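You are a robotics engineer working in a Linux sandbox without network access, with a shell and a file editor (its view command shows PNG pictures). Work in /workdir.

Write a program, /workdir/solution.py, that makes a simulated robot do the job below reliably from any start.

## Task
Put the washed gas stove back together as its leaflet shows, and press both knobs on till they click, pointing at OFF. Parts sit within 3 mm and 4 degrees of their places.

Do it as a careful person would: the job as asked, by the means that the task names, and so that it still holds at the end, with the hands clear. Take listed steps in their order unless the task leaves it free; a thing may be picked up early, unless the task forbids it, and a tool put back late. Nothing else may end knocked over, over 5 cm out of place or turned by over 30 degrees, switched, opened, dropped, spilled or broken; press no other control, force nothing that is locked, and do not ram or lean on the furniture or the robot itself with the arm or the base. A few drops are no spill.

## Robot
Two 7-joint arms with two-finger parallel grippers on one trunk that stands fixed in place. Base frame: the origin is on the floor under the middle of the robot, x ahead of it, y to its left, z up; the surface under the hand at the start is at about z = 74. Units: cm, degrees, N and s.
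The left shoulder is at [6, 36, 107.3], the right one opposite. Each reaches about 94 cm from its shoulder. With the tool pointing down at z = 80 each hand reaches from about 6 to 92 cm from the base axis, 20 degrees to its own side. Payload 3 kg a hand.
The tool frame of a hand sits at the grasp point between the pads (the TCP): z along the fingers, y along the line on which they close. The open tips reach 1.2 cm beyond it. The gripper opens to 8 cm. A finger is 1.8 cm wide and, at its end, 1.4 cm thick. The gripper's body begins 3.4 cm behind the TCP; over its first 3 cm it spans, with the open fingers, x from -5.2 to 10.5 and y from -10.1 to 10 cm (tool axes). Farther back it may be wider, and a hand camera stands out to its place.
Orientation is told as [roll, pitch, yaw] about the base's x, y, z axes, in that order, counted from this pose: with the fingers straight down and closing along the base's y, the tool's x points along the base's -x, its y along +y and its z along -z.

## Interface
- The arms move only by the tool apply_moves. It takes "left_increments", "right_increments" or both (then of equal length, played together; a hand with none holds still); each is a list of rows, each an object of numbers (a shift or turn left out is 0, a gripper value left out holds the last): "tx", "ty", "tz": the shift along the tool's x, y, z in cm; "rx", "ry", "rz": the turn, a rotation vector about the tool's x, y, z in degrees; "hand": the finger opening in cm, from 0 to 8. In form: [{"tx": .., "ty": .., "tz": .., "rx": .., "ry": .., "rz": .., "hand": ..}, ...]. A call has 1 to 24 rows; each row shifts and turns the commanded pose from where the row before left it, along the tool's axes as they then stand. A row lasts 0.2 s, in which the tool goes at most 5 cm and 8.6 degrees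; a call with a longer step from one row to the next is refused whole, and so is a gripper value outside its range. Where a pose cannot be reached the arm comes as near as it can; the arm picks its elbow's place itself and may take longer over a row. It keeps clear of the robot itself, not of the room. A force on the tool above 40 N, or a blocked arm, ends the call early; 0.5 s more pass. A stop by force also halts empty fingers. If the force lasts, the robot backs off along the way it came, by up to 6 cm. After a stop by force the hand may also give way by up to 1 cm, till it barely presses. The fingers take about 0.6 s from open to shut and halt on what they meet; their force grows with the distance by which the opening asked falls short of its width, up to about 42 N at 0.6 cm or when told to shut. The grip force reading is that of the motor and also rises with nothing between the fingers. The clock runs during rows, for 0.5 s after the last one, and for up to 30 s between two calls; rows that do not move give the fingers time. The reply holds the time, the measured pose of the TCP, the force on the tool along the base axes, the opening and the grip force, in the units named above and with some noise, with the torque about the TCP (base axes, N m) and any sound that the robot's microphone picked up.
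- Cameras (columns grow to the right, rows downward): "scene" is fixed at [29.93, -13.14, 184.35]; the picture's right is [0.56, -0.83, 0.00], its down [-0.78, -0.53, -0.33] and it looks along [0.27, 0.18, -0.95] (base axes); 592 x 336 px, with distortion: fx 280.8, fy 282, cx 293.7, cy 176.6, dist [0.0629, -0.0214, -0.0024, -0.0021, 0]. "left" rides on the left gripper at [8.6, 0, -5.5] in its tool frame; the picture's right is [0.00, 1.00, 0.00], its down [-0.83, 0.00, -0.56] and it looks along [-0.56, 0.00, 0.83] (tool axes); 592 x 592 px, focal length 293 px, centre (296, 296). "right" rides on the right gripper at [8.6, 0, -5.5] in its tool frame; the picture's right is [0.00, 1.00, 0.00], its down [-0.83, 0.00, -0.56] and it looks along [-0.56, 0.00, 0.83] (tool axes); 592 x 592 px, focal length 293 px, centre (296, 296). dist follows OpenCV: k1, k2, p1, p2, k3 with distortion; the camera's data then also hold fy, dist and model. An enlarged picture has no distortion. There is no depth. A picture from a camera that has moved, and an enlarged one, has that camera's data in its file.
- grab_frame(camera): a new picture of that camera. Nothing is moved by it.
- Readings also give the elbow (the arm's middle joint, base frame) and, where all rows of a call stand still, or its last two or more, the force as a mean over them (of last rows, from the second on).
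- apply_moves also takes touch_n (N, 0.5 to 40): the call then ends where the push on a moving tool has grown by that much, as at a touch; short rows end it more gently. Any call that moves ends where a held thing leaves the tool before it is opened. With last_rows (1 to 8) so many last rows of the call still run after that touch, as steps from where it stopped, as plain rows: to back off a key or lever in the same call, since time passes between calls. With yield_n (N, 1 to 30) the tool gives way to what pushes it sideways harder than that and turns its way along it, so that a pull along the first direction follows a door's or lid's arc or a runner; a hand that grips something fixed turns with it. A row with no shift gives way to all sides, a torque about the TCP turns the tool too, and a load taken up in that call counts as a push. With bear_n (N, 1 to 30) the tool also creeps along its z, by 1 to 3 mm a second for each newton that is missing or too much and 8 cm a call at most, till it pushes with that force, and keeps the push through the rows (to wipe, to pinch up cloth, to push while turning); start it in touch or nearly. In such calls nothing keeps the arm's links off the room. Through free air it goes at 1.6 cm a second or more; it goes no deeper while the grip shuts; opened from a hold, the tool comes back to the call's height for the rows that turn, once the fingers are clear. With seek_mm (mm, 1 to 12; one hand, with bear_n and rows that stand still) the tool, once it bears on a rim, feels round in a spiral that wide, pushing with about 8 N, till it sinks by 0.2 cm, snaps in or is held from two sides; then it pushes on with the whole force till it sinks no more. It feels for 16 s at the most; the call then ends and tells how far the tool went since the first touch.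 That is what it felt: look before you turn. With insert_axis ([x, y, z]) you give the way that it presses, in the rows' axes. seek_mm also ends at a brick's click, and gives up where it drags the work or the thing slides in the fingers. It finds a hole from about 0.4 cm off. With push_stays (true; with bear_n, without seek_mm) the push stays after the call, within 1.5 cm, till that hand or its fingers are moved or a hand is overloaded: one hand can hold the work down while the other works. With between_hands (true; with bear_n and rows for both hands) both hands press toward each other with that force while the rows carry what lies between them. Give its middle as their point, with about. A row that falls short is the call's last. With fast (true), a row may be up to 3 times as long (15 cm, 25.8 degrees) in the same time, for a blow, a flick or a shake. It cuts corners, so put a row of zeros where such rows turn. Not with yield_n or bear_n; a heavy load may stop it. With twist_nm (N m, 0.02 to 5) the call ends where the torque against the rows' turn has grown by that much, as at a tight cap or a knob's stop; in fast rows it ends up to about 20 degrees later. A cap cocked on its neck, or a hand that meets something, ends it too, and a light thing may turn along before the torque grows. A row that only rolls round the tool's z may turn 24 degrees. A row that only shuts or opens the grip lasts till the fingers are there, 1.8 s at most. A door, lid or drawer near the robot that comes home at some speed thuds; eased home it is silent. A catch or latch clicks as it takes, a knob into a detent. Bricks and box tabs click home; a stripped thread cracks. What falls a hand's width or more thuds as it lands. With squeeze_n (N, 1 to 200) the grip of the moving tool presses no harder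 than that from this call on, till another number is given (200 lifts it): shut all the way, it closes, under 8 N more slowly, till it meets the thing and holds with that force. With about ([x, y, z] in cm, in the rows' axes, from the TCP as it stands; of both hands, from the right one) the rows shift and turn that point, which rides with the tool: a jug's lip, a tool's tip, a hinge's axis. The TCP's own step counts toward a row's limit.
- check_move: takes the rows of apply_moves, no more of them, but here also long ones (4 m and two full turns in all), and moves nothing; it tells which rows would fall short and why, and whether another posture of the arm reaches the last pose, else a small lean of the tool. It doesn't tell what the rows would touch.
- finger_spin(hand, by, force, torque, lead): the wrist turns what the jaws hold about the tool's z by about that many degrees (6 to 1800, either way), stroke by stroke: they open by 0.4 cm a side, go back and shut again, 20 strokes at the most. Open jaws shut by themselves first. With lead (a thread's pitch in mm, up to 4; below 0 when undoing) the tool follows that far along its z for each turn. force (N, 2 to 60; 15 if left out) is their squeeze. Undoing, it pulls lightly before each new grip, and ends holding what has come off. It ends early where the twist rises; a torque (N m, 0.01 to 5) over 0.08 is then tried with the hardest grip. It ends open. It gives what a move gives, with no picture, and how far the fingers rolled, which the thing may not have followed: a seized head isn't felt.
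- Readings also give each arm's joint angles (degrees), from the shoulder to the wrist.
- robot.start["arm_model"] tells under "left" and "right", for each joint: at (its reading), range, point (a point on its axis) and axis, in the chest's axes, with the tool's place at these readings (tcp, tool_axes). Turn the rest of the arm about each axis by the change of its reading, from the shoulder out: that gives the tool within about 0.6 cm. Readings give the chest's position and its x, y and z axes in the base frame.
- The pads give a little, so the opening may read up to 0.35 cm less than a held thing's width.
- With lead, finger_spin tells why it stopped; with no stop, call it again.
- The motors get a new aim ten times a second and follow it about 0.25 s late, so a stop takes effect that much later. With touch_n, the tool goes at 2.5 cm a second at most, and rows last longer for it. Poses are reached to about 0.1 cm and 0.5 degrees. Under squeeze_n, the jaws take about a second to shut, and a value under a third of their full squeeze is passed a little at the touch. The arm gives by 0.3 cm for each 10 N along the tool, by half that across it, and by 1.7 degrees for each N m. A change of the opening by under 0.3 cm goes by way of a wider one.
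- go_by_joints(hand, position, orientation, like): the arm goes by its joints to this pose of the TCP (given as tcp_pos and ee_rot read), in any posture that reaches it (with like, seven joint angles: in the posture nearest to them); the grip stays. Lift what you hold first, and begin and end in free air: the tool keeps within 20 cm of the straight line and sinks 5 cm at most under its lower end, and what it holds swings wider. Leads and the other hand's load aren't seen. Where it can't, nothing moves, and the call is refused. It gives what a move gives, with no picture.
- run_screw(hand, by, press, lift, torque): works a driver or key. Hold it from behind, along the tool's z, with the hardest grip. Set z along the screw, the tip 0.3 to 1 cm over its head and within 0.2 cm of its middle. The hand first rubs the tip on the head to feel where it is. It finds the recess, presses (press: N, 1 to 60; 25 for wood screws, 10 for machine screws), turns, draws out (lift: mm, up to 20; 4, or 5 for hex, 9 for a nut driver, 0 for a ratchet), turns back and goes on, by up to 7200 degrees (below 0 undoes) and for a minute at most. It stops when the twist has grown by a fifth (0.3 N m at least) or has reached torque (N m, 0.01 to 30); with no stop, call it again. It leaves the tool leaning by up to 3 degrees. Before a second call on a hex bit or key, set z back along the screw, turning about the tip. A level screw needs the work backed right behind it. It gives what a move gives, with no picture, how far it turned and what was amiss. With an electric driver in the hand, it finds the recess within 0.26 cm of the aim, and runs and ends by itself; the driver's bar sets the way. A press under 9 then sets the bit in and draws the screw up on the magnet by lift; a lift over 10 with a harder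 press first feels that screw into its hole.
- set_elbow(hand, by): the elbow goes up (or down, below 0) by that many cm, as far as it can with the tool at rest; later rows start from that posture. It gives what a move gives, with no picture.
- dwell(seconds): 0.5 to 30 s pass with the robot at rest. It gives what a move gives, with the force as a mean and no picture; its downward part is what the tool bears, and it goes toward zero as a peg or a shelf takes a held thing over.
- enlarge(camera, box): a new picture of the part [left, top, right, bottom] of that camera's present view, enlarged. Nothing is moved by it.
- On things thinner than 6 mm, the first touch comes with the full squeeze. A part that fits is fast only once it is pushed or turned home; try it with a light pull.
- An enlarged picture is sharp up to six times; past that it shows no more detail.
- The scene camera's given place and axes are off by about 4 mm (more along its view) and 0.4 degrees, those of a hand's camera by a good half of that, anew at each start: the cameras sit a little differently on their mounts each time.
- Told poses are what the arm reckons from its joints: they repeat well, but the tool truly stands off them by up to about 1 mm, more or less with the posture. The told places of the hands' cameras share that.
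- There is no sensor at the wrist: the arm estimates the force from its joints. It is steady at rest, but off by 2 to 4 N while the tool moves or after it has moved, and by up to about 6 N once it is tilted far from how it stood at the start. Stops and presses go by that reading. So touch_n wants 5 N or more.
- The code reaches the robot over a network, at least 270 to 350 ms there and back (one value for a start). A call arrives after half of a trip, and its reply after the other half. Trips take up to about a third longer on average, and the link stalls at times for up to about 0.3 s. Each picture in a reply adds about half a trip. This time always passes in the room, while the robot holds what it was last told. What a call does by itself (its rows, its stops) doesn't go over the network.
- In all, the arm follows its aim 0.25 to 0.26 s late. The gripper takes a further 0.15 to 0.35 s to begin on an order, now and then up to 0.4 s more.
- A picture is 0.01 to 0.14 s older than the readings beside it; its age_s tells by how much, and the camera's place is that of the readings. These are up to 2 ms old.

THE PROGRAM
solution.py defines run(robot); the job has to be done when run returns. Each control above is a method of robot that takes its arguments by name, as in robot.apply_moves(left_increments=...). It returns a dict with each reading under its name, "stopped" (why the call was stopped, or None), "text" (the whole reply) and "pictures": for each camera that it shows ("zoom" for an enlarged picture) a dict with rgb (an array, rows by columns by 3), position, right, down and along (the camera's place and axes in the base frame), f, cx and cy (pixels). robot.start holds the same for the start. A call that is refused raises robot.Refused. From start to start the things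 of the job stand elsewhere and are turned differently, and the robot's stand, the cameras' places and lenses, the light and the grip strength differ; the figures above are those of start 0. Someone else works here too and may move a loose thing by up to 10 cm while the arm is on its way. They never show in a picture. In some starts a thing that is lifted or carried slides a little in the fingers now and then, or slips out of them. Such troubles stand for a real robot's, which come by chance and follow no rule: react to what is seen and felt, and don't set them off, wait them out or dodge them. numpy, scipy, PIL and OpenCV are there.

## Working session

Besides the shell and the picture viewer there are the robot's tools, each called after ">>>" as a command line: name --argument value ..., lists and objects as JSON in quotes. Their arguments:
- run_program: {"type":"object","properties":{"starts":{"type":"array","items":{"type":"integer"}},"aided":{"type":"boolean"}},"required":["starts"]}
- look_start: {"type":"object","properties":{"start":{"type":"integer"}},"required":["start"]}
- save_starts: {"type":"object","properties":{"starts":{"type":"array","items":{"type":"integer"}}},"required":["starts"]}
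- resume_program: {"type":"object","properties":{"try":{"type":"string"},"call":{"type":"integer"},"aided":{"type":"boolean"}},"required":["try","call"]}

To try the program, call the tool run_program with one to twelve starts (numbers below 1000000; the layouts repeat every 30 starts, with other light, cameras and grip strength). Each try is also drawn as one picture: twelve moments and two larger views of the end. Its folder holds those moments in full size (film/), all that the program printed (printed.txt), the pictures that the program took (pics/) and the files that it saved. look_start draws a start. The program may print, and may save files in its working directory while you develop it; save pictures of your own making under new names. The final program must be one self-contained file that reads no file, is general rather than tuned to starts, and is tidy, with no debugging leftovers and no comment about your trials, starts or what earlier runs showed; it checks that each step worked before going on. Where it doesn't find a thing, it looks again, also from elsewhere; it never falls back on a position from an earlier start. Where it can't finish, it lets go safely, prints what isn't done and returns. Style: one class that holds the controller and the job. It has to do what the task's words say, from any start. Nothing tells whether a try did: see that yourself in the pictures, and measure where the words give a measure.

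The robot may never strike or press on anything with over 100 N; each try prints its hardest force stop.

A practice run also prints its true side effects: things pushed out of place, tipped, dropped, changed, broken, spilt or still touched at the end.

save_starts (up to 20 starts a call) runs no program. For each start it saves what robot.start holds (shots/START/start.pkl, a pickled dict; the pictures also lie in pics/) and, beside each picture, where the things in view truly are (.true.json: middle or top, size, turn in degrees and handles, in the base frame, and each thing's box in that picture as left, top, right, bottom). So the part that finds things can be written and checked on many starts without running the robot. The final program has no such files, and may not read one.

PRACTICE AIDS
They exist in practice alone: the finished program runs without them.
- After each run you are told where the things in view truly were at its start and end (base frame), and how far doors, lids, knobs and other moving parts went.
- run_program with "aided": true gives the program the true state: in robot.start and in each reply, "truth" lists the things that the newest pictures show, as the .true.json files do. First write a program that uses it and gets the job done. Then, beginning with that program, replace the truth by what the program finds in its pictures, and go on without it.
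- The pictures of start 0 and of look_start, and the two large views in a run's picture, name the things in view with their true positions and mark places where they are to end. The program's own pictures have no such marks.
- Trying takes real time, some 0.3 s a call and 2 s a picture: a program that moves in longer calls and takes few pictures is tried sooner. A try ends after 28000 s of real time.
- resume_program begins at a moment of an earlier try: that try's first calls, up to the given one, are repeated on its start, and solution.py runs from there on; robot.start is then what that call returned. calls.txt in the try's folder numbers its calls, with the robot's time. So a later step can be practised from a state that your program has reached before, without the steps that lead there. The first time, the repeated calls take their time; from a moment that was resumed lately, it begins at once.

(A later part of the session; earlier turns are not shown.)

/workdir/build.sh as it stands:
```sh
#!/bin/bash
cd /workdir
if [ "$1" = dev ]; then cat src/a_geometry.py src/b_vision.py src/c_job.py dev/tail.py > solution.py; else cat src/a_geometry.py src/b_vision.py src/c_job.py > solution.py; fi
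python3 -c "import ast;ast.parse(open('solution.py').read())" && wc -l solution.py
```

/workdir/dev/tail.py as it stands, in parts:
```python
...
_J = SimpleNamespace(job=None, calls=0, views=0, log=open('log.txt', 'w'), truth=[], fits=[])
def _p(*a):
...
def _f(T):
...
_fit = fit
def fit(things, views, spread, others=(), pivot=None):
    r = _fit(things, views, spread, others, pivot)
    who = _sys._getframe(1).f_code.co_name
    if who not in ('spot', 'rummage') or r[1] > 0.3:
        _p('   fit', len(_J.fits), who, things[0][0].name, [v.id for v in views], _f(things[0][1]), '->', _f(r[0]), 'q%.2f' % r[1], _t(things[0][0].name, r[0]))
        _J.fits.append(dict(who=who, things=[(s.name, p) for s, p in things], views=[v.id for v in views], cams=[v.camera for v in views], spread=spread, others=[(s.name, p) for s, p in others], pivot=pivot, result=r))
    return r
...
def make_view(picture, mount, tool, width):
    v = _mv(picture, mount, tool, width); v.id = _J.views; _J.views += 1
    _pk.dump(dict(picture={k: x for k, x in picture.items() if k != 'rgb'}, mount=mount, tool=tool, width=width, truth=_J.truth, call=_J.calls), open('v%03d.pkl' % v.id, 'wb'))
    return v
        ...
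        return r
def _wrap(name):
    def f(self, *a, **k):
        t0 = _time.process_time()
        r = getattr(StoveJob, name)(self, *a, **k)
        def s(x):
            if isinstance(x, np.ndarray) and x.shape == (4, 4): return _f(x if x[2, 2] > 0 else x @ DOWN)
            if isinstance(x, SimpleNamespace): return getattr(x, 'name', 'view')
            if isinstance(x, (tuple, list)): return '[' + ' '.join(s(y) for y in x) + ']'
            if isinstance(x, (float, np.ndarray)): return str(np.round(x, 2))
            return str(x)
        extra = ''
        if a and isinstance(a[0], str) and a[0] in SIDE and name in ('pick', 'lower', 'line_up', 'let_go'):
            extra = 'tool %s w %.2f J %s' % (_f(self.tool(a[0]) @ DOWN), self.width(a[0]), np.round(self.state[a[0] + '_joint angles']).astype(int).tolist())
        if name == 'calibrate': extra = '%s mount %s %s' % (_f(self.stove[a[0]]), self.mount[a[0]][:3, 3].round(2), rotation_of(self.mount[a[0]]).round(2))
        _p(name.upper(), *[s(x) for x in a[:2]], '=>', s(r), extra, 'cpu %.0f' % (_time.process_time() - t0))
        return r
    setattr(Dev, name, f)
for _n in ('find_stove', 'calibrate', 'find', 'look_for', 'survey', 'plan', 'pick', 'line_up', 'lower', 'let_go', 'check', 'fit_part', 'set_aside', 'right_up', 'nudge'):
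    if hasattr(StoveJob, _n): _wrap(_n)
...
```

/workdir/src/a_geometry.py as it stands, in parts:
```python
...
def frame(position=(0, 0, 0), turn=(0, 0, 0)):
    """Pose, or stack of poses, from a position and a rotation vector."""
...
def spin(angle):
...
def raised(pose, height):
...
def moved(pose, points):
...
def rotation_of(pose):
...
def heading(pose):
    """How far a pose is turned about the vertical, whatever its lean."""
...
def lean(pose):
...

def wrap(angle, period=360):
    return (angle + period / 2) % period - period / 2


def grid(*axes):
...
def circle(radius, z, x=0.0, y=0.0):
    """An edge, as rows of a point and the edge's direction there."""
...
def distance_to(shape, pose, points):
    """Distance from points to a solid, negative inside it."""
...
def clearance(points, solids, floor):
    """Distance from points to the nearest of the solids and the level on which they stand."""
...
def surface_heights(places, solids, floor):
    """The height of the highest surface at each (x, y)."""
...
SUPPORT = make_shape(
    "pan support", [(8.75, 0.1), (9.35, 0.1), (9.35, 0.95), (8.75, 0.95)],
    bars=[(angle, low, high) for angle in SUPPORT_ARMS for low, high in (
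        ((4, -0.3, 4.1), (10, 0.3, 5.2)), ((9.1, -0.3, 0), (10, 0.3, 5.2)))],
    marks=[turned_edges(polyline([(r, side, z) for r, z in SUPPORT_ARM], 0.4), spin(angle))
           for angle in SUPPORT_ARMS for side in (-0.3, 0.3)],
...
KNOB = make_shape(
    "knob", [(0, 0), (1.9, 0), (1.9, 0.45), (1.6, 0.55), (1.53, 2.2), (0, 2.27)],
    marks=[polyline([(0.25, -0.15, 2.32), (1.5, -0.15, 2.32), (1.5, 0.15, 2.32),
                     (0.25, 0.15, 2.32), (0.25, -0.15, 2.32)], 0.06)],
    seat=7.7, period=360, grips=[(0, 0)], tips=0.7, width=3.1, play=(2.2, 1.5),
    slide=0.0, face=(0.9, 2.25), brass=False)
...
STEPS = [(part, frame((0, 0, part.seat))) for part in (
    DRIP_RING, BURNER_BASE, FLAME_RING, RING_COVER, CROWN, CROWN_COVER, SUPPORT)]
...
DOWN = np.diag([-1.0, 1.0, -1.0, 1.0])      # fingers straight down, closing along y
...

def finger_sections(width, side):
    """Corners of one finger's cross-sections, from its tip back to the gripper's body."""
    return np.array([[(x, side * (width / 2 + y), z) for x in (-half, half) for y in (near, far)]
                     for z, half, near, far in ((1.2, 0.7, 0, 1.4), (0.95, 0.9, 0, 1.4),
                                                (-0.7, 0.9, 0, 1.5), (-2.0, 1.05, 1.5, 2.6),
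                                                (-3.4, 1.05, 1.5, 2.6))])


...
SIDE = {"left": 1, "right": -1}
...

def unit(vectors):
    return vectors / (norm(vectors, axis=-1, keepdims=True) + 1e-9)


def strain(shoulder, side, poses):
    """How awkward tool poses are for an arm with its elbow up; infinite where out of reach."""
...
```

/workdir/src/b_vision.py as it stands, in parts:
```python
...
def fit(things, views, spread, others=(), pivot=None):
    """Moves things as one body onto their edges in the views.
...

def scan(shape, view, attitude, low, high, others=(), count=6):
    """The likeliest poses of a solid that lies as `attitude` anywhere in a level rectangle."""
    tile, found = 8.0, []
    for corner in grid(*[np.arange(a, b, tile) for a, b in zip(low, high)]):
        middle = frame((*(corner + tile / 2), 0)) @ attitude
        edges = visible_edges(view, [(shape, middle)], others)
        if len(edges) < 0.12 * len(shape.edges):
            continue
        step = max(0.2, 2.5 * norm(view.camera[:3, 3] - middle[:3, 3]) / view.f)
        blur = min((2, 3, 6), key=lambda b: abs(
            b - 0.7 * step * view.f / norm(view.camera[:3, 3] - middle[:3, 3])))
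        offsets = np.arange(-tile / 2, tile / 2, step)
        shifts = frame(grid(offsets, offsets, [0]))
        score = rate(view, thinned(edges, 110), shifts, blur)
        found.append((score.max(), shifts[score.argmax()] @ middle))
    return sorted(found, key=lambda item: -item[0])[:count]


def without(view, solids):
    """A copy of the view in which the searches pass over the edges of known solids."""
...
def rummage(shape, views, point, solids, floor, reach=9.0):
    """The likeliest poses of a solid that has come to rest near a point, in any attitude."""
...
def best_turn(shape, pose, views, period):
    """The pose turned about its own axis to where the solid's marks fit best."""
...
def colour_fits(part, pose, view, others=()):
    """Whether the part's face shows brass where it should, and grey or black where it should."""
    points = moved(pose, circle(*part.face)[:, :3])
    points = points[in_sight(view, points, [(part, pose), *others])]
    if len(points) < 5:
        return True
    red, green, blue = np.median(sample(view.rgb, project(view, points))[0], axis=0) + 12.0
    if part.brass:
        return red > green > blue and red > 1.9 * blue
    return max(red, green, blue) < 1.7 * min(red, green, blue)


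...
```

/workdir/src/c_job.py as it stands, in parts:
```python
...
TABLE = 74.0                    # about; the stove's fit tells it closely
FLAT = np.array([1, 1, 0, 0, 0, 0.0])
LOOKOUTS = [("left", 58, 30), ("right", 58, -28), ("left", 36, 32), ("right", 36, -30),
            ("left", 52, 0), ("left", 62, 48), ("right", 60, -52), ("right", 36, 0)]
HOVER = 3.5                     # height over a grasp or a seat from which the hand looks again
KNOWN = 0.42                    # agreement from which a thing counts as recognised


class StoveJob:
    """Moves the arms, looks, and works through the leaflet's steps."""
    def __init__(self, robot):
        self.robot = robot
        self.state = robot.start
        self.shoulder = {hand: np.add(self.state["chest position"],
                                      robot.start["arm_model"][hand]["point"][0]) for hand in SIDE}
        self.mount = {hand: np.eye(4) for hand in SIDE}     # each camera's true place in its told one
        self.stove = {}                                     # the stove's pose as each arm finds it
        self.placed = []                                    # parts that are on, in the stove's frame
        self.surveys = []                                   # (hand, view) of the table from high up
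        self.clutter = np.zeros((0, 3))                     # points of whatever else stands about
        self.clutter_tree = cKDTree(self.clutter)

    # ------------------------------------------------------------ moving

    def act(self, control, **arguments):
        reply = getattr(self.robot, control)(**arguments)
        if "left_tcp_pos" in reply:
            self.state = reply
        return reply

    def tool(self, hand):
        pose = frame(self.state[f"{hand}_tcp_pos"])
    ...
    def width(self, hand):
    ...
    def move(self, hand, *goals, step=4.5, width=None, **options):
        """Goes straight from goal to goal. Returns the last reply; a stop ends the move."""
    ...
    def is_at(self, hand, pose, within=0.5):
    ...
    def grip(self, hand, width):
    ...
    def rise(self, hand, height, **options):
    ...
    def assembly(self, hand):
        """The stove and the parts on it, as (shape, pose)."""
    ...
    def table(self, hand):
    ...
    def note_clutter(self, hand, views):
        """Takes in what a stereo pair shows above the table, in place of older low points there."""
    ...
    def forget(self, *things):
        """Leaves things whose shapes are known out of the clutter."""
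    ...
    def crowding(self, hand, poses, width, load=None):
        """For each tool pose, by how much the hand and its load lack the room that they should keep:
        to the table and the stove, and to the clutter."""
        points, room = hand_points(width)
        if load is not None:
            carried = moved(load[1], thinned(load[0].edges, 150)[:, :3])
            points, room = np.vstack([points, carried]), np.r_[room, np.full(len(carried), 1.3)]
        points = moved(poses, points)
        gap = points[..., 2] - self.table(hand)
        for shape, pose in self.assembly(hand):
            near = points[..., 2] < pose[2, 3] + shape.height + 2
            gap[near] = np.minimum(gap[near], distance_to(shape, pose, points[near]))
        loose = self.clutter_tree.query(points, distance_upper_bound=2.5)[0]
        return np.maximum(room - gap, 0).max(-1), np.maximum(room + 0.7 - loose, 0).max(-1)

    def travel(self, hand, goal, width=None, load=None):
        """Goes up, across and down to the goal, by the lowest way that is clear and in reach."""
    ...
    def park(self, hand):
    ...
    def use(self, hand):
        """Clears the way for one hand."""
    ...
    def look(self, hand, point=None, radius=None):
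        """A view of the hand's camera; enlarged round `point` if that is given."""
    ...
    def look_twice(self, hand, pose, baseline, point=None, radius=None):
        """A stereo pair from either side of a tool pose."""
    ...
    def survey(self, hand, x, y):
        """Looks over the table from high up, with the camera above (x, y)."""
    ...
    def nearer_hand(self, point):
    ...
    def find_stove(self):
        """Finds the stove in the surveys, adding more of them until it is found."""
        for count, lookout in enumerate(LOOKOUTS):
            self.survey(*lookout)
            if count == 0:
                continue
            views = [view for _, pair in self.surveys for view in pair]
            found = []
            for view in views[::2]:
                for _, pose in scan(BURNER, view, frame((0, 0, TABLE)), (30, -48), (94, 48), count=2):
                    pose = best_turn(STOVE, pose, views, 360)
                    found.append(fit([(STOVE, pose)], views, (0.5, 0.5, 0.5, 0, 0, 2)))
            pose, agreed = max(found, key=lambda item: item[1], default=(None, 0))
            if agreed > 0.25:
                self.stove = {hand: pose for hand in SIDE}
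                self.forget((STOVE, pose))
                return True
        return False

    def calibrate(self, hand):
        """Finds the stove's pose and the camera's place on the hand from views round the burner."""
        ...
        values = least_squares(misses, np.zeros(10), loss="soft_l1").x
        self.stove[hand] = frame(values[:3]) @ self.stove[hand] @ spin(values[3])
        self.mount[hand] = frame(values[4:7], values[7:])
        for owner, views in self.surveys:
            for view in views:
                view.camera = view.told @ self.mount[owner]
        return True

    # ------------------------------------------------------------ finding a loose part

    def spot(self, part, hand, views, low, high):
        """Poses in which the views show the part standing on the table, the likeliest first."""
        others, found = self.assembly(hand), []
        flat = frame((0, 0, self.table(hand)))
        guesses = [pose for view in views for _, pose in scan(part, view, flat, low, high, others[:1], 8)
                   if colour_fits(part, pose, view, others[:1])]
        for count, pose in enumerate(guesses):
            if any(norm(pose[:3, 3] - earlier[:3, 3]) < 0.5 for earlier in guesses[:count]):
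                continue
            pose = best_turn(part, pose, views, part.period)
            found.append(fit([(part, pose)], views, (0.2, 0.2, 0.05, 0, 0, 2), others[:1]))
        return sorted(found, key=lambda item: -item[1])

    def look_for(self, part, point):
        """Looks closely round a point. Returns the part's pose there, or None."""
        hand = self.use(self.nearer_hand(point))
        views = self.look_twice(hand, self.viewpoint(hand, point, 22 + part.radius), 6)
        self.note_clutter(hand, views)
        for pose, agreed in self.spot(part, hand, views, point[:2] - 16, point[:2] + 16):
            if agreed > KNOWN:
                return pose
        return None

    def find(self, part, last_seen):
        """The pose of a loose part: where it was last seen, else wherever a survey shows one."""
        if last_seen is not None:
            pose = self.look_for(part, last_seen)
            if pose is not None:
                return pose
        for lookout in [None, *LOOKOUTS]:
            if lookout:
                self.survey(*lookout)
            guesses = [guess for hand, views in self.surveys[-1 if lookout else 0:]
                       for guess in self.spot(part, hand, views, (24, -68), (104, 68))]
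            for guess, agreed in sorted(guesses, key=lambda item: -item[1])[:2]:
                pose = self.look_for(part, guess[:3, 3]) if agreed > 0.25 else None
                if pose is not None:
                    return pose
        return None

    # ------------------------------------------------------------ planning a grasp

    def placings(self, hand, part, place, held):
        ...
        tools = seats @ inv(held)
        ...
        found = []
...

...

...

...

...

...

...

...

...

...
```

View /workdir/dev/o.png

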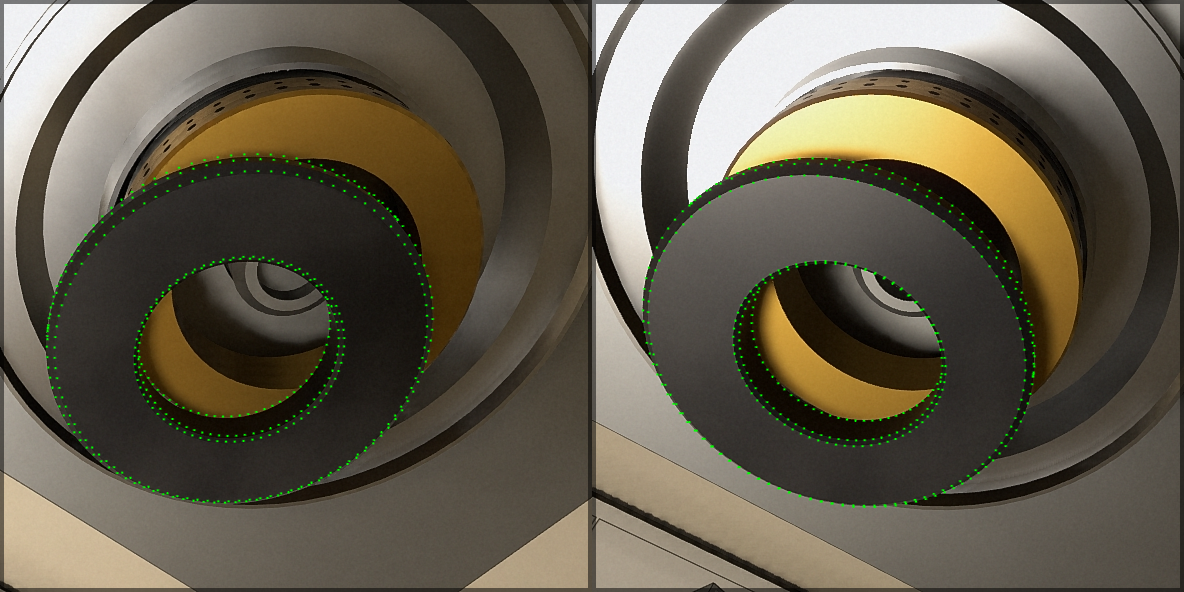

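```bash
cd /workdir && python3 - <<'EOF'
p='src/c_job.py'; s=open(p).read()
i=s.index('    # ------------------------------------------------------------ finding a loose part')
head=s[:i]
head=head.replace('''FLAT = np.array([1, 1, 0, 0, 0, 0.0])
''','')
head=head.replace('''KNOWN = 0.42                    # agreement from which a thing counts as recognised
''','''LIKELY, SURE = 0.4, 0.55        # agreements of a thing's edges with the pictures
''')
head=head.replace('''        self.clutter_tree = cKDTree(self.clutter)

    # ---''','''        self.clutter_tree = cKDTree(self.clutter)
        self.vacated = []                                   # where parts have lain on the table
        self.clicks = 0

    # ---''',1)
head=head.replace('''            self.state = reply
        return reply
''','''            self.state = reply
        self.clicks += "snap" in str(reply.get("heard"))
        return reply
''')
head=head.replace('''        gap = points[..., 2] - self.table(hand)
        for shape, pose in self.assembly(hand):
            near = points[..., 2] < pose[2, 3] + shape.height + 2
            gap[near] = np.minimum(gap[near], distance_to(shape, pose, points[near]))
''','''        gap = clearance(points, self.assembly(hand), self.table(hand))
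''')
tail='''    # ------------------------------------------------------------ finding a loose part

    def could_lie(self, hand, part, pose):
        """Whether the part in this pose stays out of the table and the stove."""
        return clearance(moved(pose, part.skin), self.assembly(hand), self.table(hand)).min() > -0.4

    def spot(self, part, hand, views, low, high):
        """(pose, agreement) wherever the views may show the part standing on the table."""
        stove, found = self.assembly(hand)[:1], []
        flat = frame((0, 0, self.table(hand)))
        guesses = [pose for view in views for _, pose in scan(part, view, flat, low, high, stove, 8)
                   if colour_fits(part, pose, view, stove) and self.could_lie(hand, part, pose)]
        for count, pose in enumerate(guesses):
            if all(norm(pose[:3, 3] - earlier[:3, 3]) > 0.5 for earlier in guesses[:count]):
                pose = best_turn(part, pose, views, part.period)
                found.append(fit([(part, pose)], views, (0.2, 0.2, 0.05, 0, 0, 2), stove))
        return found

    def spot_fallen(self, part, hand, views, point):
        """The same for a part that may lie in any attitude, also on the stove."""
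        solids, found = self.assembly(hand), []
        views = [without(view, solids) for view in views]
        for pose in rummage(part, views, point, solids, self.table(hand)):
            pose, _ = fit([(part, pose)], views, (0.3, 0.3, 0.3, 4, 4, 4), solids)
            pose = best_turn(part, pose, views, part.period)
            pose, agreed = fit([(part, pose)], views, (0.2, 0.2, 0.2, 3, 3, 3), solids)
            if self.could_lie(hand, part, pose) and colour_fits(part, pose, views[0], solids):
                found.append((pose, agreed))
        return found

    def inspect(self, hand, part, poses, spread):
        """Looks closely at the first pose. Returns the best fit that begins at any of the poses."""
        point = (poses[0] @ (0, 0, part.height, 1))[:3]
        viewpoint = self.viewpoint(hand, point, 18 + 0.8 * part.radius, tilt=-8)
        views = self.look_twice(hand, viewpoint, 10, point, 1.2 * part.radius + 1.5)
        return best_of(fit([(part, pose)], views, spread, self.assembly(hand)) for pose in poses)

    def look_for(self, part, point):
        """Looks round a point. Returns the part's pose there, or None."""
        hand = self.use(self.nearer_hand(point))
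        point = np.r_[point[:2], surface_heights([point[:2]], self.assembly(hand), self.table(hand))]
        views = self.look_twice(hand, self.viewpoint(hand, point, 22 + part.radius), 6)
        self.note_clutter(hand, views)
        found = self.spot(part, hand, views, point[:2] - 16, point[:2] + 16)
        pose, agreed = best_of(found)
        if agreed > SURE:
            return pose
        self.travel(hand, self.viewpoint(hand, point, 22 + part.radius, -90 * SIDE[hand]))
        found += self.spot_fallen(part, hand, [*views, self.look(hand)], point)
        pose, agreed = best_of(found)
        if agreed < 0.25:
            return None
        rivals = [other for other, a in found if a > 0.6 * agreed and other is not pose
                  and norm(other[:3, 3] - pose[:3, 3]) < 4]
        pose, agreed = self.inspect(hand, part, [pose, *rivals], (0.2, 0.2, 0.2, 3, 3, 3))
        return pose if agreed > LIKELY else None

    def find(self, part, last_seen):
        """The pose of a loose part: where it was last seen, else wherever a survey shows one."""
        if last_seen is not None:
            pose = self.look_for(part, last_seen)
            if pose is not None:
                return pose
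        for lookout in [None, *LOOKOUTS]:
            if lookout:
                self.survey(*lookout)
            guesses = [guess for hand, views in self.surveys[-1 if lookout else 0:]
                       for guess in self.spot(part, hand, views, (24, -68), (104, 68))]
            for guess, agreed in sorted(guesses, key=lambda item: -item[1])[:2]:
                pose = self.look_for(part, guess[:3, 3]) if agreed > 0.25 else None
                if pose is not None:
                    return pose
        return None

    # ------------------------------------------------------------ planning a grasp

    @staticmethod
    def seat_target(part, place):
        """A target: the poses (in the stove's frame) in which a part may be set down, and how."""
        turns = frame(turn=grid([0], [0], np.arange(0, 360, part.period or 15)))
        return SimpleNamespace(poses=place @ turns, slide=part.slide, tilt=40, snaps=part is KNOB)

    def table_target(self, part):
        """A target for laying a part down where there is room, to take a new hold of it."""
        room = self.clutter_tree.query(self.vacated)[0] - part.radius
        places = moved(inv(self.stove["left"]), np.array(self.vacated)[room >= min(2, room.max())])
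        poses = frame(places[:, None] * (1, 1, 0), grid([0], [0], np.arange(0, 360, 15)))
        return SimpleNamespace(poses=poses.reshape(-1, 4, 4), slide=0.4, tilt=64, snaps=False)

    def placings(self, hand, part, target, held):
        """Ways to set down a part that lies as `held` in the tool, the easiest first: (cost, the
        part's pose when it is down, how high above that the fingers have to let go)."""
        seats = self.stove[hand] @ target.poses
        tools = seats @ inv(held)
        costs = np.maximum(self.strain(hand, tools), self.strain(hand, raised(tools, HOVER)))
        lifts = np.arange(0, target.slide + 0.01, 0.1)
        found = []
        for k in np.argsort(costs)[:6]:
            if np.isfinite(costs[k]):
                poses = frame(grid([0], [0], lifts)) @ tools[k]
                firm, loose = self.crowding(hand, poses, part.width + part.play[1])
                level = np.argmin(firm + 0.01 * lifts)
                if firm[level] < 0.5:
                    cost = costs[k] + 4 * firm[level] + loose[level] + lifts[level]
                    found.append((cost, seats[k], lifts[level]))
        return sorted(found, key=lambda item: item[0])

    def plan(self, part, pose, target, failed):
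        """The hand and the grasp (in the part's frame) that suit both the pick and the target."""
        options = []
        angles = range(45, 405, 90 if part is SUPPORT else 15)
        tilts = range(-target.tilt, target.tilt + 1, 8)
        for hand, angle, (x, y), tilt in itertools.product(SIDE, angles, part.grips, tilts):
            slope = np.radians(abs(tilt))
            height = part.tips + 1.2 * np.cos(slope) + 0.7 * np.sin(slope)
            grasp = spin(angle) @ frame((x, y, height), (0, tilt, 0)) @ DOWN
            tool = pose @ grasp
            cost = self.strain(hand, tool) + 0.02 * abs(tilt) + (tilt ** 2 + lean(tool @ DOWN) ** 2) / 1150
            cost += sum(other == hand and norm(rotation_of(inv(old) @ tool)) < 25 for other, old in failed)
            options.append((cost, hand, grasp))
        best = (np.inf, None, None)
        for cost, hand, grasp in sorted(options, key=lambda item: item[0]):
            if cost >= best[0]:
                break
            poses = np.array([backed(pose @ grasp, distance) for distance in (0, 2, 5)])
            firm, loose = self.crowding(hand, poses, part.width + part.play[0])
            cost += 4 * firm.max() + 2 * loose.max()
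            if firm.max() < 0.6 and cost < best[0]:
                placings = self.placings(hand, part, target, inv(grasp))
                if placings and cost + placings[0][0] < best[0]:
                    best = (cost + placings[0][0], hand, grasp)
        return best[1:]

    # ------------------------------------------------------------ picking and placing

    def holds(self, hand, part):
        return self.width(hand) > 0.45 * part.width and self.state[f"{hand}_finger_force"] > 5

    def pick(self, hand, part, pose, grasp):
        """Takes the part up. Returns its pose in the tool frame, or None if it isn't in the hand."""
        self.use(hand)
        if not self.travel(hand, backed(pose @ grasp, HOVER), width=part.width + part.play[0]):
            return None
        spread = (0.2, 0.2, 0.03, 0, 0, 1 if part.period else 0)
        pose, agreed = fit([(part, pose)], [self.look(hand)], spread, self.assembly(hand))
        if agreed < 0.3:
            return None
        self.move(hand, backed(pose @ grasp, 2))
        self.move(hand, pose @ grasp, step=0.4, touch_n=8)
        if self.is_at(hand, pose @ grasp, 0.3):
            self.grip(hand, 0)
            if abs(self.width(hand) - part.width) < min(0.7, 0.6 * part.width):
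                held = inv(self.tool(hand)) @ pose
                self.rise(hand, HOVER)
                return held if self.holds(hand, part) else None
            self.grip(hand, part.width + part.play[0])
        self.move(hand, backed(self.tool(hand), HOVER), step=2.5)
        return None

    def in_hand(self, hand, part, held):
        """The part's pose in the tool frame, as the camera shows it now."""
        tool, view = self.tool(hand), self.look(hand)
        found = []
        for doubt in (1, 3):
            spread = doubt * np.array([0.25, 0.08, 0.25, 2, 4, 4])
            found.append(fit([(part, tool @ held)], [view], spread, self.assembly(hand), tool))
            if found[-1][1] > SURE:
                break
        pose, agreed = best_of(found)
        if agreed < 0.25:
            return held
        seen = inv(tool) @ pose
        return seen if part.period else seen @ spin(-heading(inv(held) @ seen))

    def line_up(self, hand, part, target, held):
        """Carries the part to just above the target. Returns how it is held, and a placing or None."""
        placing = None
        for _ in range(4):
            placings = self.placings(hand, part, target, held)
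            if not placings:
                return held, None
            if placing is None:
                placing = placings[0]
                arrived = self.travel(hand, raised(placing[1], HOVER) @ inv(held), load=(part, held))
            else:
                placing = min(placings, key=lambda p: norm(p[1] - placing[1]))
                arrived = not self.move(hand, raised(placing[1], HOVER) @ inv(held), step=1)["stopped"]
            if not arrived or not self.holds(hand, part):
                return held, None
            before, held = held, self.in_hand(hand, part, held)
            change = inv(before) @ held
            if norm(change[:3, 3]) < 0.2 and norm(rotation_of(change)) < 2:
                break
        return held, placing

    def lower(self, hand, part, held, placing, snaps, feel):
        """Lowers the part, feeling for the way if asked to. Tells whether it got there."""
        _, seat, lift = placing
        goal, clicks = raised(seat, lift) @ inv(held), self.clicks
        self.move(hand, raised(goal, HOVER - lift - 0.3), step=1)
        if not self.holds(hand, part):
            return False
        self.move(hand, raised(goal, 0.1 if lift else -0.2), step=0.3, touch_n=6)
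        if feel and self.holds(hand, part) and self.tool(hand)[2, 3] - goal[2, 3] > (1 if snaps else 0.3):
            self.act("apply_moves", **{f"{hand}_increments": [{"tz": 0.0}] * 4}, bear_n=8, seek_mm=4,
                     insert_axis=(-self.tool(hand)[2, :3]).tolist())
        above = self.tool(hand)[2, 3] - goal[2, 3]
        if snaps and above < 1 and self.holds(hand, part):
            self.move(hand, raised(self.tool(hand), -above - 0.5), step=0.2, touch_n=22)
        return self.clicks > clicks if snaps else above < 0.3

    def let_go(self, hand, part):
        self.grip(hand, self.width(hand) + part.play[1])
        self.move(hand, backed(self.tool(hand), HOVER), step=2.5)

    def put(self, hand, part, target, held):
        """Sets the part in the hand down at the target, or on the table if that fails.
        Returns where it left the hand."""
        for count, target in enumerate([target] * 3 + [self.table_target(part)] * 2):
            held, placing = self.line_up(hand, part, target, held)
            down = placing and self.lower(hand, part, held, placing, target.snaps, count in (1, 2))
            if down or not self.holds(hand, part):
                break
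            self.rise(hand, 2)
        else:
            self.move(hand, raised(self.tool(hand), -20), step=0.5, touch_n=6)
        where = (self.tool(hand) @ held)[:3, 3]
        self.let_go(hand, part)
        return where

    # ------------------------------------------------------------ the steps

    def check(self, hand, part, place):
        """The part's pose in the stove's frame if it is seen in its place, else None."""
        seat = self.stove[hand] @ place
        spread = (0.15, 0.15, 0.15, 1.5, 1.5, 3 if part.period else 0)
        pose, agreed = self.inspect(hand, part, [seat], spread)
        off = inv(seat) @ pose
        turn = abs(heading(off)) if part.period else 0
        if agreed > LIKELY and norm(off[:3, 3]) < 0.27 and lean(off) < 3 and turn < 3.2:
            return place @ off
        return None

    def fit_part(self, part, place):
        """Does one step of the leaflet. Tells whether the part is seen in its place."""
        last_seen, failed = None, []
        for _ in range(12):
            pose = self.find(part, last_seen)
            if pose is None:
                return False
            if last_seen is None:
                self.vacated.append(pose[:3, 3])
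            last_seen = pose[:3, 3]
            self.forget((part, pose))
            for target in (self.seat_target(part, place), self.table_target(part)):
                hand, grasp = self.plan(part, pose, target, failed)
                if hand:
                    break
            else:
                return False
            held = self.pick(hand, part, pose, grasp)
            if held is None:
                failed.append((hand, pose @ grasp))
            else:
                last_seen = self.put(hand, part, target, held)
            if norm((last_seen - (self.stove[hand] @ place)[:3, 3])[:2]) < 2:
                found = self.check(hand, part, place)
                if found is not None:
                    self.placed.append((part, found))
                    return True
        return False

    def work(self):
        """Goes through the steps in their order, as far as they succeed."""
        if self.find_stove() and self.calibrate("right") and self.calibrate("left"):
            for part, place in STEPS:
                if not self.fit_part(part, place):
                    break

    def run(self):
        try:
            self.work()
        except self.robot.Refused as refusal:
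            print("A call was refused:", refusal)
        for hand in SIDE:
            self.park(hand)
        left_over = [part.name for part, _ in STEPS[len(self.placed):]]
        if left_over:
            print("Not done:", ", ".join(left_over))
        else:
            print("The stove is together, and both knobs are on at OFF.")


def run(robot):
    StoveJob(robot).run()
'''
open(p,'w').write(head+tail)

p='src/a_geometry.py'; s=open(p).read()
s=s.replace('''def finger_sections(''','''def backed(tool, distance):
    """The tool drawn back as nearly straight up as the pads can slide on what is between them."""
    closing = tool[:3, 1]
    return frame(distance * unit((0, 0, 1) - closing[2] * closing)) @ tool


def finger_sections(''')
s=s.replace('''def unit(vectors):
    return vectors / (norm(vectors, axis=-1, keepdims=True) + 1e-9)


''','')
s=s.replace('''def wrap(angle''','''def unit(vectors):
    return vectors / (norm(vectors, axis=-1, keepdims=True) + 1e-9)


def wrap(angle''')
open(p,'w').write(s)
p='src/b_vision.py'; s=open(p).read()
s=s.replace('''def scan(''','''def best_of(fits):
    return max(fits, key=lambda item: item[1], default=(None, 0.0))


def scan(''')
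s=s.replace('''    points = moved(pose, circle(*part.face)[:, :3])''','''    points = moved(pose, circle(*part.face)[:, :3])''')
open(p,'w').write(s)
p='src/c_job.py'; s=open(p).read()
s=s.replace("pose, agreed = max(found, key=lambda item: item[1], default=(None, 0))","pose, agreed = best_of(found)")
open(p,'w').write(s)
p='dev/tail.py'; s=open(p).read()
s=s.replace("if who not in ('spot', 'rummage') or r[1] > 0.3:","if who == '<genexpr>': who = 'inspect'\n    if who not in ('spot', 'spot_fallen') or r[1] > 0.3:")
s=s.replace("'set_aside', 'right_up', 'nudge'","'put', 'turn_over', 'nudge'")
s=s.replace('''def _wrap(name):''','''    def in_hand(self, hand, part, held):
        r = super().in_hand(hand, part, held)
        T = self.stove[hand]
        p, q = _fit(self.assembly(hand), [_J.last], (0.1, 0.1, 0.05, 0, 0, 0.1), [(part, self.tool(hand) @ r)])
        _p('   stove at hover', _f(inv(T) @ p), 'q%.2f' % q)
        return r
def _wrap(name):''')
s=s.replace("v.id = _J.views; _J.views += 1","v.id = _J.views; _J.views += 1; _J.last = v")
open('dev/tail.py','w').write(s)
EOF
./build.sh dev; cat > dev/lg.sh <<'EOF'
#!/bin/bash
# short log of a run
cut -c1-${2:-200} /workdir/runs/$1*/log.txt | grep -v -e " spot " -e " calibrate " -e SURVEY -e "LET_GO" -e "^.* FIND " -e "find_stove"
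EOF
chmod +x dev/lg.sh
```

```text
1279 solution.py
```

>>> run_program --starts '[0,1,2,3]' --aided true

```text
start 0: the program crashed; ended at 120 s after 41 calls; force stops 0; side effects: none; picture: runs/007_start0/film.png
truly, at the start (base frame, cm): drip ring middle [53.7, 36.3, 75.0], turned -89.0 degrees; burner base middle [76.2, 35.0, 75.1], turned 101.0 degrees; brass flame ring middle [81.3, 48.1, 74.9], turned 97.0 degrees; burner ring cover middle [76.9, -12.5, 74.5], turned 112.0 degrees; brass crown middle [84.2, -26.1, 75.7], turned 73.0 degrees; crown cover middle [73.4, -23.4, 74.7], turned 47.0 degrees; pan support middle [50.3, -22.9, 76.6], turned 84.0 degrees; stove knob middle [37.2, 46.8, 75.1], turned -45.0 degrees; stove knob middle [68.9, 49.1, 75.1], turned -99.0 degrees; gas stove middle [64.6, 11.0, 78.6], turned -90.0 degrees
truly, at the end (base frame, cm): drip ring middle [53.7, 36.3, 75.0], turned -89.0 degrees; burner base middle [76.2, 35.0, 75.1], turned 101.0 degrees; brass flame ring middle [81.3, 48.1, 74.9], turned 97.0 degrees; burner ring cover middle [76.9, -12.5, 74.5], turned 112.0 degrees; brass crown middle [84.2, -26.1, 75.7], turned 73.0 degrees; crown cover middle [73.4, -23.4, 74.7], turned 47.0 degrees; pan support middle [50.3, -22.9, 76.6], turned 84.0 degrees; stove knob middle [37.2, 46.8, 75.1], turned -45.0 degrees; stove knob middle [68.9, 49.1, 75.1], turned -99.0 degrees; kulfi mould middle [51.9, -50.8, 75.2], turned 164.0 degrees; green mould lid middle [53.0, -39.5, 74.7], turned -90.0 degrees; gas stove middle [64.6, 11.0, 78.6], turned -90.0 degrees; kulfi mould middle [60.1, -50.7, 75.2], turned 161.0 degrees; pink mould lid middle [61.0, -39.5, 74.7], turned -90.0 degrees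; yellow mould lid middle [69.0, -39.5, 74.7], turned -90.0 degrees; kulfi mould middle [69.0, -50.7, 75.2], turned 150.0 degrees
Traceback (most recent call last):
  File "solution.py", line 1276, in run
    _J.job.run()
    ~~~~~~~~~~^^
  File "solution.py", line 1194, in run
    self.work()
    ~~~~~~~~~^^
  File "solution.py", line 1189, in work
    if not self.fit_part(part, place):
           ~~~~~~~~~~~~~^^^^^^^^^^^^^
  File "solution.py", line 1257, in f
    r = getattr(StoveJob, name)(self, *a, **k)
  File "solution.py", line 1167, in fit_part
    for target in (self.seat_target(part, place), self.table_target(part)):
                                                  ~~~~~~~~~~~~~~~~~^^^^^^
  File "solution.py", line 999, in table_target
    poses = frame(places[:, None] * (1, 1, 0), grid([0], [0], np.arange(0, 360, 15)))
  File "solution.py", line 23, in frame
    pose[..., :3, :3] = Rotation.from_rotvec(np.array(turn), degrees=True).as_matrix()
                        ~~~~~~~~~~~~~~~~~~~~^^^^^^^^^^^^^^^^^^^^^^^^^^^^^^
  File "scipy/spatial/transform/_rotation.pyx", line 1280, in scipy.spatial.transform._rotation.Rotation.from_rotvec
ValueError: Expected `rot_vec` to have shape (3,) or (N, 3), got (1, 24, 3)

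start 1: the program crashed; ended at 119 s after 41 calls; force stops 0; side effects: none; picture: runs/007_start1/film.png
truly, at the start (base frame, cm): drip ring middle [56.4, 22.8, 75.0], turned 16.0 degrees; burner base middle [78.8, 17.7, 75.1], turned -86.0 degrees; brass flame ring middle [81.0, 34.6, 74.9], turned -133.0 degrees; burner ring cover middle [88.2, -33.4, 74.5], turned 102.0 degrees; brass crown middle [73.4, -24.1, 75.7], turned 153.0 degrees; crown cover middle [79.1, -43.7, 74.7], turned 126.0 degrees; pan support middle [52.9, -35.3, 76.6], turned -74.0 degrees; stove knob middle [41.0, 21.3, 75.1], turned 14.0 degrees; stove knob middle [37.8, 29.4, 75.1], turned 146.0 degrees; gas stove middle [64.6, -4.0, 78.6], turned -90.0 degrees; stove leaflet middle [96.1, -2.4, 87.3], turned -93.0 degrees
truly, at the end (base frame, cm): drip ring middle [56.4, 22.8, 75.0], turned 16.0 degrees; burner base middle [78.8, 17.7, 75.1], turned -86.0 degrees; brass flame ring middle [81.0, 34.6, 74.9], turned -133.0 degrees; burner ring cover middle [88.2, -33.4, 74.5], turned 102.0 degrees; brass crown middle [73.4, -24.1, 75.7], turned 153.0 degrees; crown cover middle [79.1, -43.7, 74.7], turned 126.0 degrees; pan support middle [52.9, -35.3, 76.6], turned -74.0 degrees; stove knob middle [41.0, 21.3, 75.1], turned 14.0 degrees; stove knob middle [37.8, 29.4, 75.1], turned 146.0 degrees; green mould lid middle [53.0, -54.5, 74.7], turned -90.0 degrees; gas stove middle [64.6, -4.0, 78.6], turned -90.0 degrees; pink mould lid middle [61.0, -54.5, 74.7], turned -90.0 degrees; kulfi mould middle [51.9, -65.8, 75.2], turned 164.0 degrees; kulfi mould middle [60.1, -65.7, 75.2], turned 161.0 degrees; yellow mould lid middle [69.0, -54.5, 74.7],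 turned -90.0 degrees
Traceback (most recent call last):
  File "solution.py", line 1276, in run
    _J.job.run()
    ~~~~~~~~~~^^
  File "solution.py", line 1194, in run
    self.work()
    ~~~~~~~~~^^
  File "solution.py", line 1189, in work
    if not self.fit_part(part, place):
           ~~~~~~~~~~~~~^^^^^^^^^^^^^
  File "solution.py", line 1257, in f
    r = getattr(StoveJob, name)(self, *a, **k)
  File "solution.py", line 1167, in fit_part
    for target in (self.seat_target(part, place), self.table_target(part)):
                                                  ~~~~~~~~~~~~~~~~~^^^^^^
  File "solution.py", line 999, in table_target
    poses = frame(places[:, None] * (1, 1, 0), grid([0], [0], np.arange(0, 360, 15)))
  File "solution.py", line 23, in frame
    pose[..., :3, :3] = Rotation.from_rotvec(np.array(turn), degrees=True).as_matrix()
                        ~~~~~~~~~~~~~~~~~~~~^^^^^^^^^^^^^^^^^^^^^^^^^^^^^^
  File "scipy/spatial/transform/_rotation.pyx", line 1280, in scipy.spatial.transform._rotation.Rotation.from_rotvec
ValueError: Expected `rot_vec` to have shape (3,) or (N, 3), got (1, 24, 3)

start 2: the program crashed; ended at 117 s after 41 calls; force stops 0; side effects: none; picture: runs/007_start2/film.png
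truly, at the start (base frame, cm): drip ring middle [60.6, 21.7, 75.0], turned -91.0 degrees; burner base middle [78.6, 19.1, 75.1], turned -124.0 degrees; brass flame ring middle [92.8, 29.7, 74.9], turned 92.0 degrees; burner ring cover middle [75.3, -28.2, 74.5], turned -87.0 degrees; brass crown middle [76.3, -44.7, 75.7], turned -86.0 degrees; crown cover middle [67.7, -38.7, 74.7], turned -42.0 degrees; pan support middle [52.2, -33.1, 76.6], turned 175.0 degrees; stove knob middle [46.8, 32.6, 75.1], turned 61.0 degrees; stove knob middle [61.4, 35.6, 75.1], turned -116.0 degrees; gas stove middle [64.6, -4.0, 78.6], turned -90.0 degrees
truly, at the end (base frame, cm): drip ring middle [60.6, 21.7, 75.0], turned -91.0 degrees; burner base middle [78.6, 19.1, 75.1], turned -124.0 degrees; brass flame ring middle [92.8, 29.7, 74.9], turned 92.0 degrees; burner ring cover middle [75.3, -28.2, 74.5], turned -87.0 degrees; brass crown middle [76.3, -44.7, 75.7], turned -86.0 degrees; crown cover middle [67.7, -38.7, 74.7], turned -42.0 degrees; pan support middle [52.2, -33.1, 76.6], turned 175.0 degrees; stove knob middle [46.8, 32.6, 75.1], turned 61.0 degrees; stove knob middle [61.4, 35.6, 75.1], turned -116.0 degrees; gas stove middle [64.6, -4.0, 78.6], turned -90.0 degrees; green mould lid middle [53.0, -54.5, 74.7], turned -90.0 degrees; pink mould lid middle [61.0, -54.5, 74.7], turned -90.0 degrees; kulfi mould middle [51.9, -65.8, 75.2], turned 164.0 degrees; kulfi mould middle [60.1, -65.7, 75.2], turned 161.0 degrees; yellow mould lid middle [69.0, -54.5, 74.7], turned -90.0 degrees
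Traceback (most recent call last):
  File "solution.py", line 1276, in run
    _J.job.run()
    ~~~~~~~~~~^^
  File "solution.py", line 1194, in run
    self.work()
    ~~~~~~~~~^^
  File "solution.py", line 1189, in work
    if not self.fit_part(part, place):
           ~~~~~~~~~~~~~^^^^^^^^^^^^^
  File "solution.py", line 1257, in f
    r = getattr(StoveJob, name)(self, *a, **k)
  File "solution.py", line 1167, in fit_part
    for target in (self.seat_target(part, place), self.table_target(part)):
                                                  ~~~~~~~~~~~~~~~~~^^^^^^
  File "solution.py", line 999, in table_target
    poses = frame(places[:, None] * (1, 1, 0), grid([0], [0], np.arange(0, 360, 15)))
  File "solution.py", line 23, in frame
    pose[..., :3, :3] = Rotation.from_rotvec(np.array(turn), degrees=True).as_matrix()
                        ~~~~~~~~~~~~~~~~~~~~^^^^^^^^^^^^^^^^^^^^^^^^^^^^^^
  File "scipy/spatial/transform/_rotation.pyx", line 1280, in scipy.spatial.transform._rotation.Rotation.from_rotvec
ValueError: Expected `rot_vec` to have shape (3,) or (N, 3), got (1, 24, 3)

start 3: the program crashed; ended at 118 s after 41 calls; force stops 0; side effects: none; picture: runs/007_start3/film.png
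truly, at the start (base frame, cm): drip ring middle [55.7, 25.3, 75.0], turned -87.0 degrees; burner base middle [78.4, 17.9, 75.1], turned 2.0 degrees; brass flame ring middle [76.3, 30.6, 74.9], turned 175.0 degrees; burner ring cover middle [93.3, -27.8, 74.5], turned 112.0 degrees; brass crown middle [69.6, -26.7, 75.7], turned 19.0 degrees; crown cover middle [78.9, -36.5, 74.7], turned -102.0 degrees; pan support middle [47.7, -37.3, 76.6], turned 122.0 degrees; stove knob middle [44.7, 40.6, 75.1], turned -120.0 degrees; stove knob middle [60.9, 39.1, 75.1], turned -122.0 degrees; gas stove middle [64.6, -4.0, 78.6], turned -90.0 degrees; stove leaflet middle [96.8, 2.1, 87.3], turned -90.0 degrees
truly, at the end (base frame, cm): drip ring middle [55.7, 25.3, 75.0], turned -87.0 degrees; burner base middle [78.4, 17.9, 75.1], turned 2.0 degrees; brass flame ring middle [76.3, 30.6, 74.9], turned 175.0 degrees; burner ring cover middle [93.3, -27.8, 74.5], turned 112.0 degrees; brass crown middle [69.6, -26.7, 75.7], turned 19.0 degrees; crown cover middle [78.9, -36.5, 74.7], turned -102.0 degrees; pan support middle [47.7, -37.3, 76.6], turned 122.0 degrees; stove knob middle [44.7, 40.6, 75.1], turned -120.0 degrees; stove knob middle [60.9, 39.1, 75.1], turned -122.0 degrees; green mould lid middle [53.0, -54.5, 74.7], turned -90.0 degrees; gas stove middle [64.6, -4.0, 78.6], turned -90.0 degrees; pink mould lid middle [61.0, -54.5, 74.7], turned -90.0 degrees; kulfi mould middle [51.9, -65.8, 75.2], turned 164.0 degrees; kulfi mould middle [60.1, -65.7, 75.2], turned 161.0 degrees; yellow mould lid middle [69.0, -54.5, 74.7], turned -90.0 degrees
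Traceback (most recent call last):
  File "solution.py", line 1276, in run
    _J.job.run()
    ~~~~~~~~~~^^
  File "solution.py", line 1194, in run
    self.work()
    ~~~~~~~~~^^
  File "solution.py", line 1189, in work
    if not self.fit_part(part, place):
           ~~~~~~~~~~~~~^^^^^^^^^^^^^
  File "solution.py", line 1257, in f
    r = getattr(StoveJob, name)(self, *a, **k)
  File "solution.py", line 1167, in fit_part
    for target in (self.seat_target(part, place), self.table_target(part)):
                                                  ~~~~~~~~~~~~~~~~~^^^^^^
  File "solution.py", line 999, in table_target
    poses = frame(places[:, None] * (1, 1, 0), grid([0], [0], np.arange(0, 360, 15)))
  File "solution.py", line 23, in frame
    pose[..., :3, :3] = Rotation.from_rotvec(np.array(turn), degrees=True).as_matrix()
                        ~~~~~~~~~~~~~~~~~~~~^^^^^^^^^^^^^^^^^^^^^^^^^^^^^^
  File "scipy/spatial/transform/_rotation.pyx", line 1280, in scipy.spatial.transform._rotation.Rotation.from_rotvec
ValueError: Expected `rot_vec` to have shape (3,) or (N, 3), got (1, 24, 3)
```

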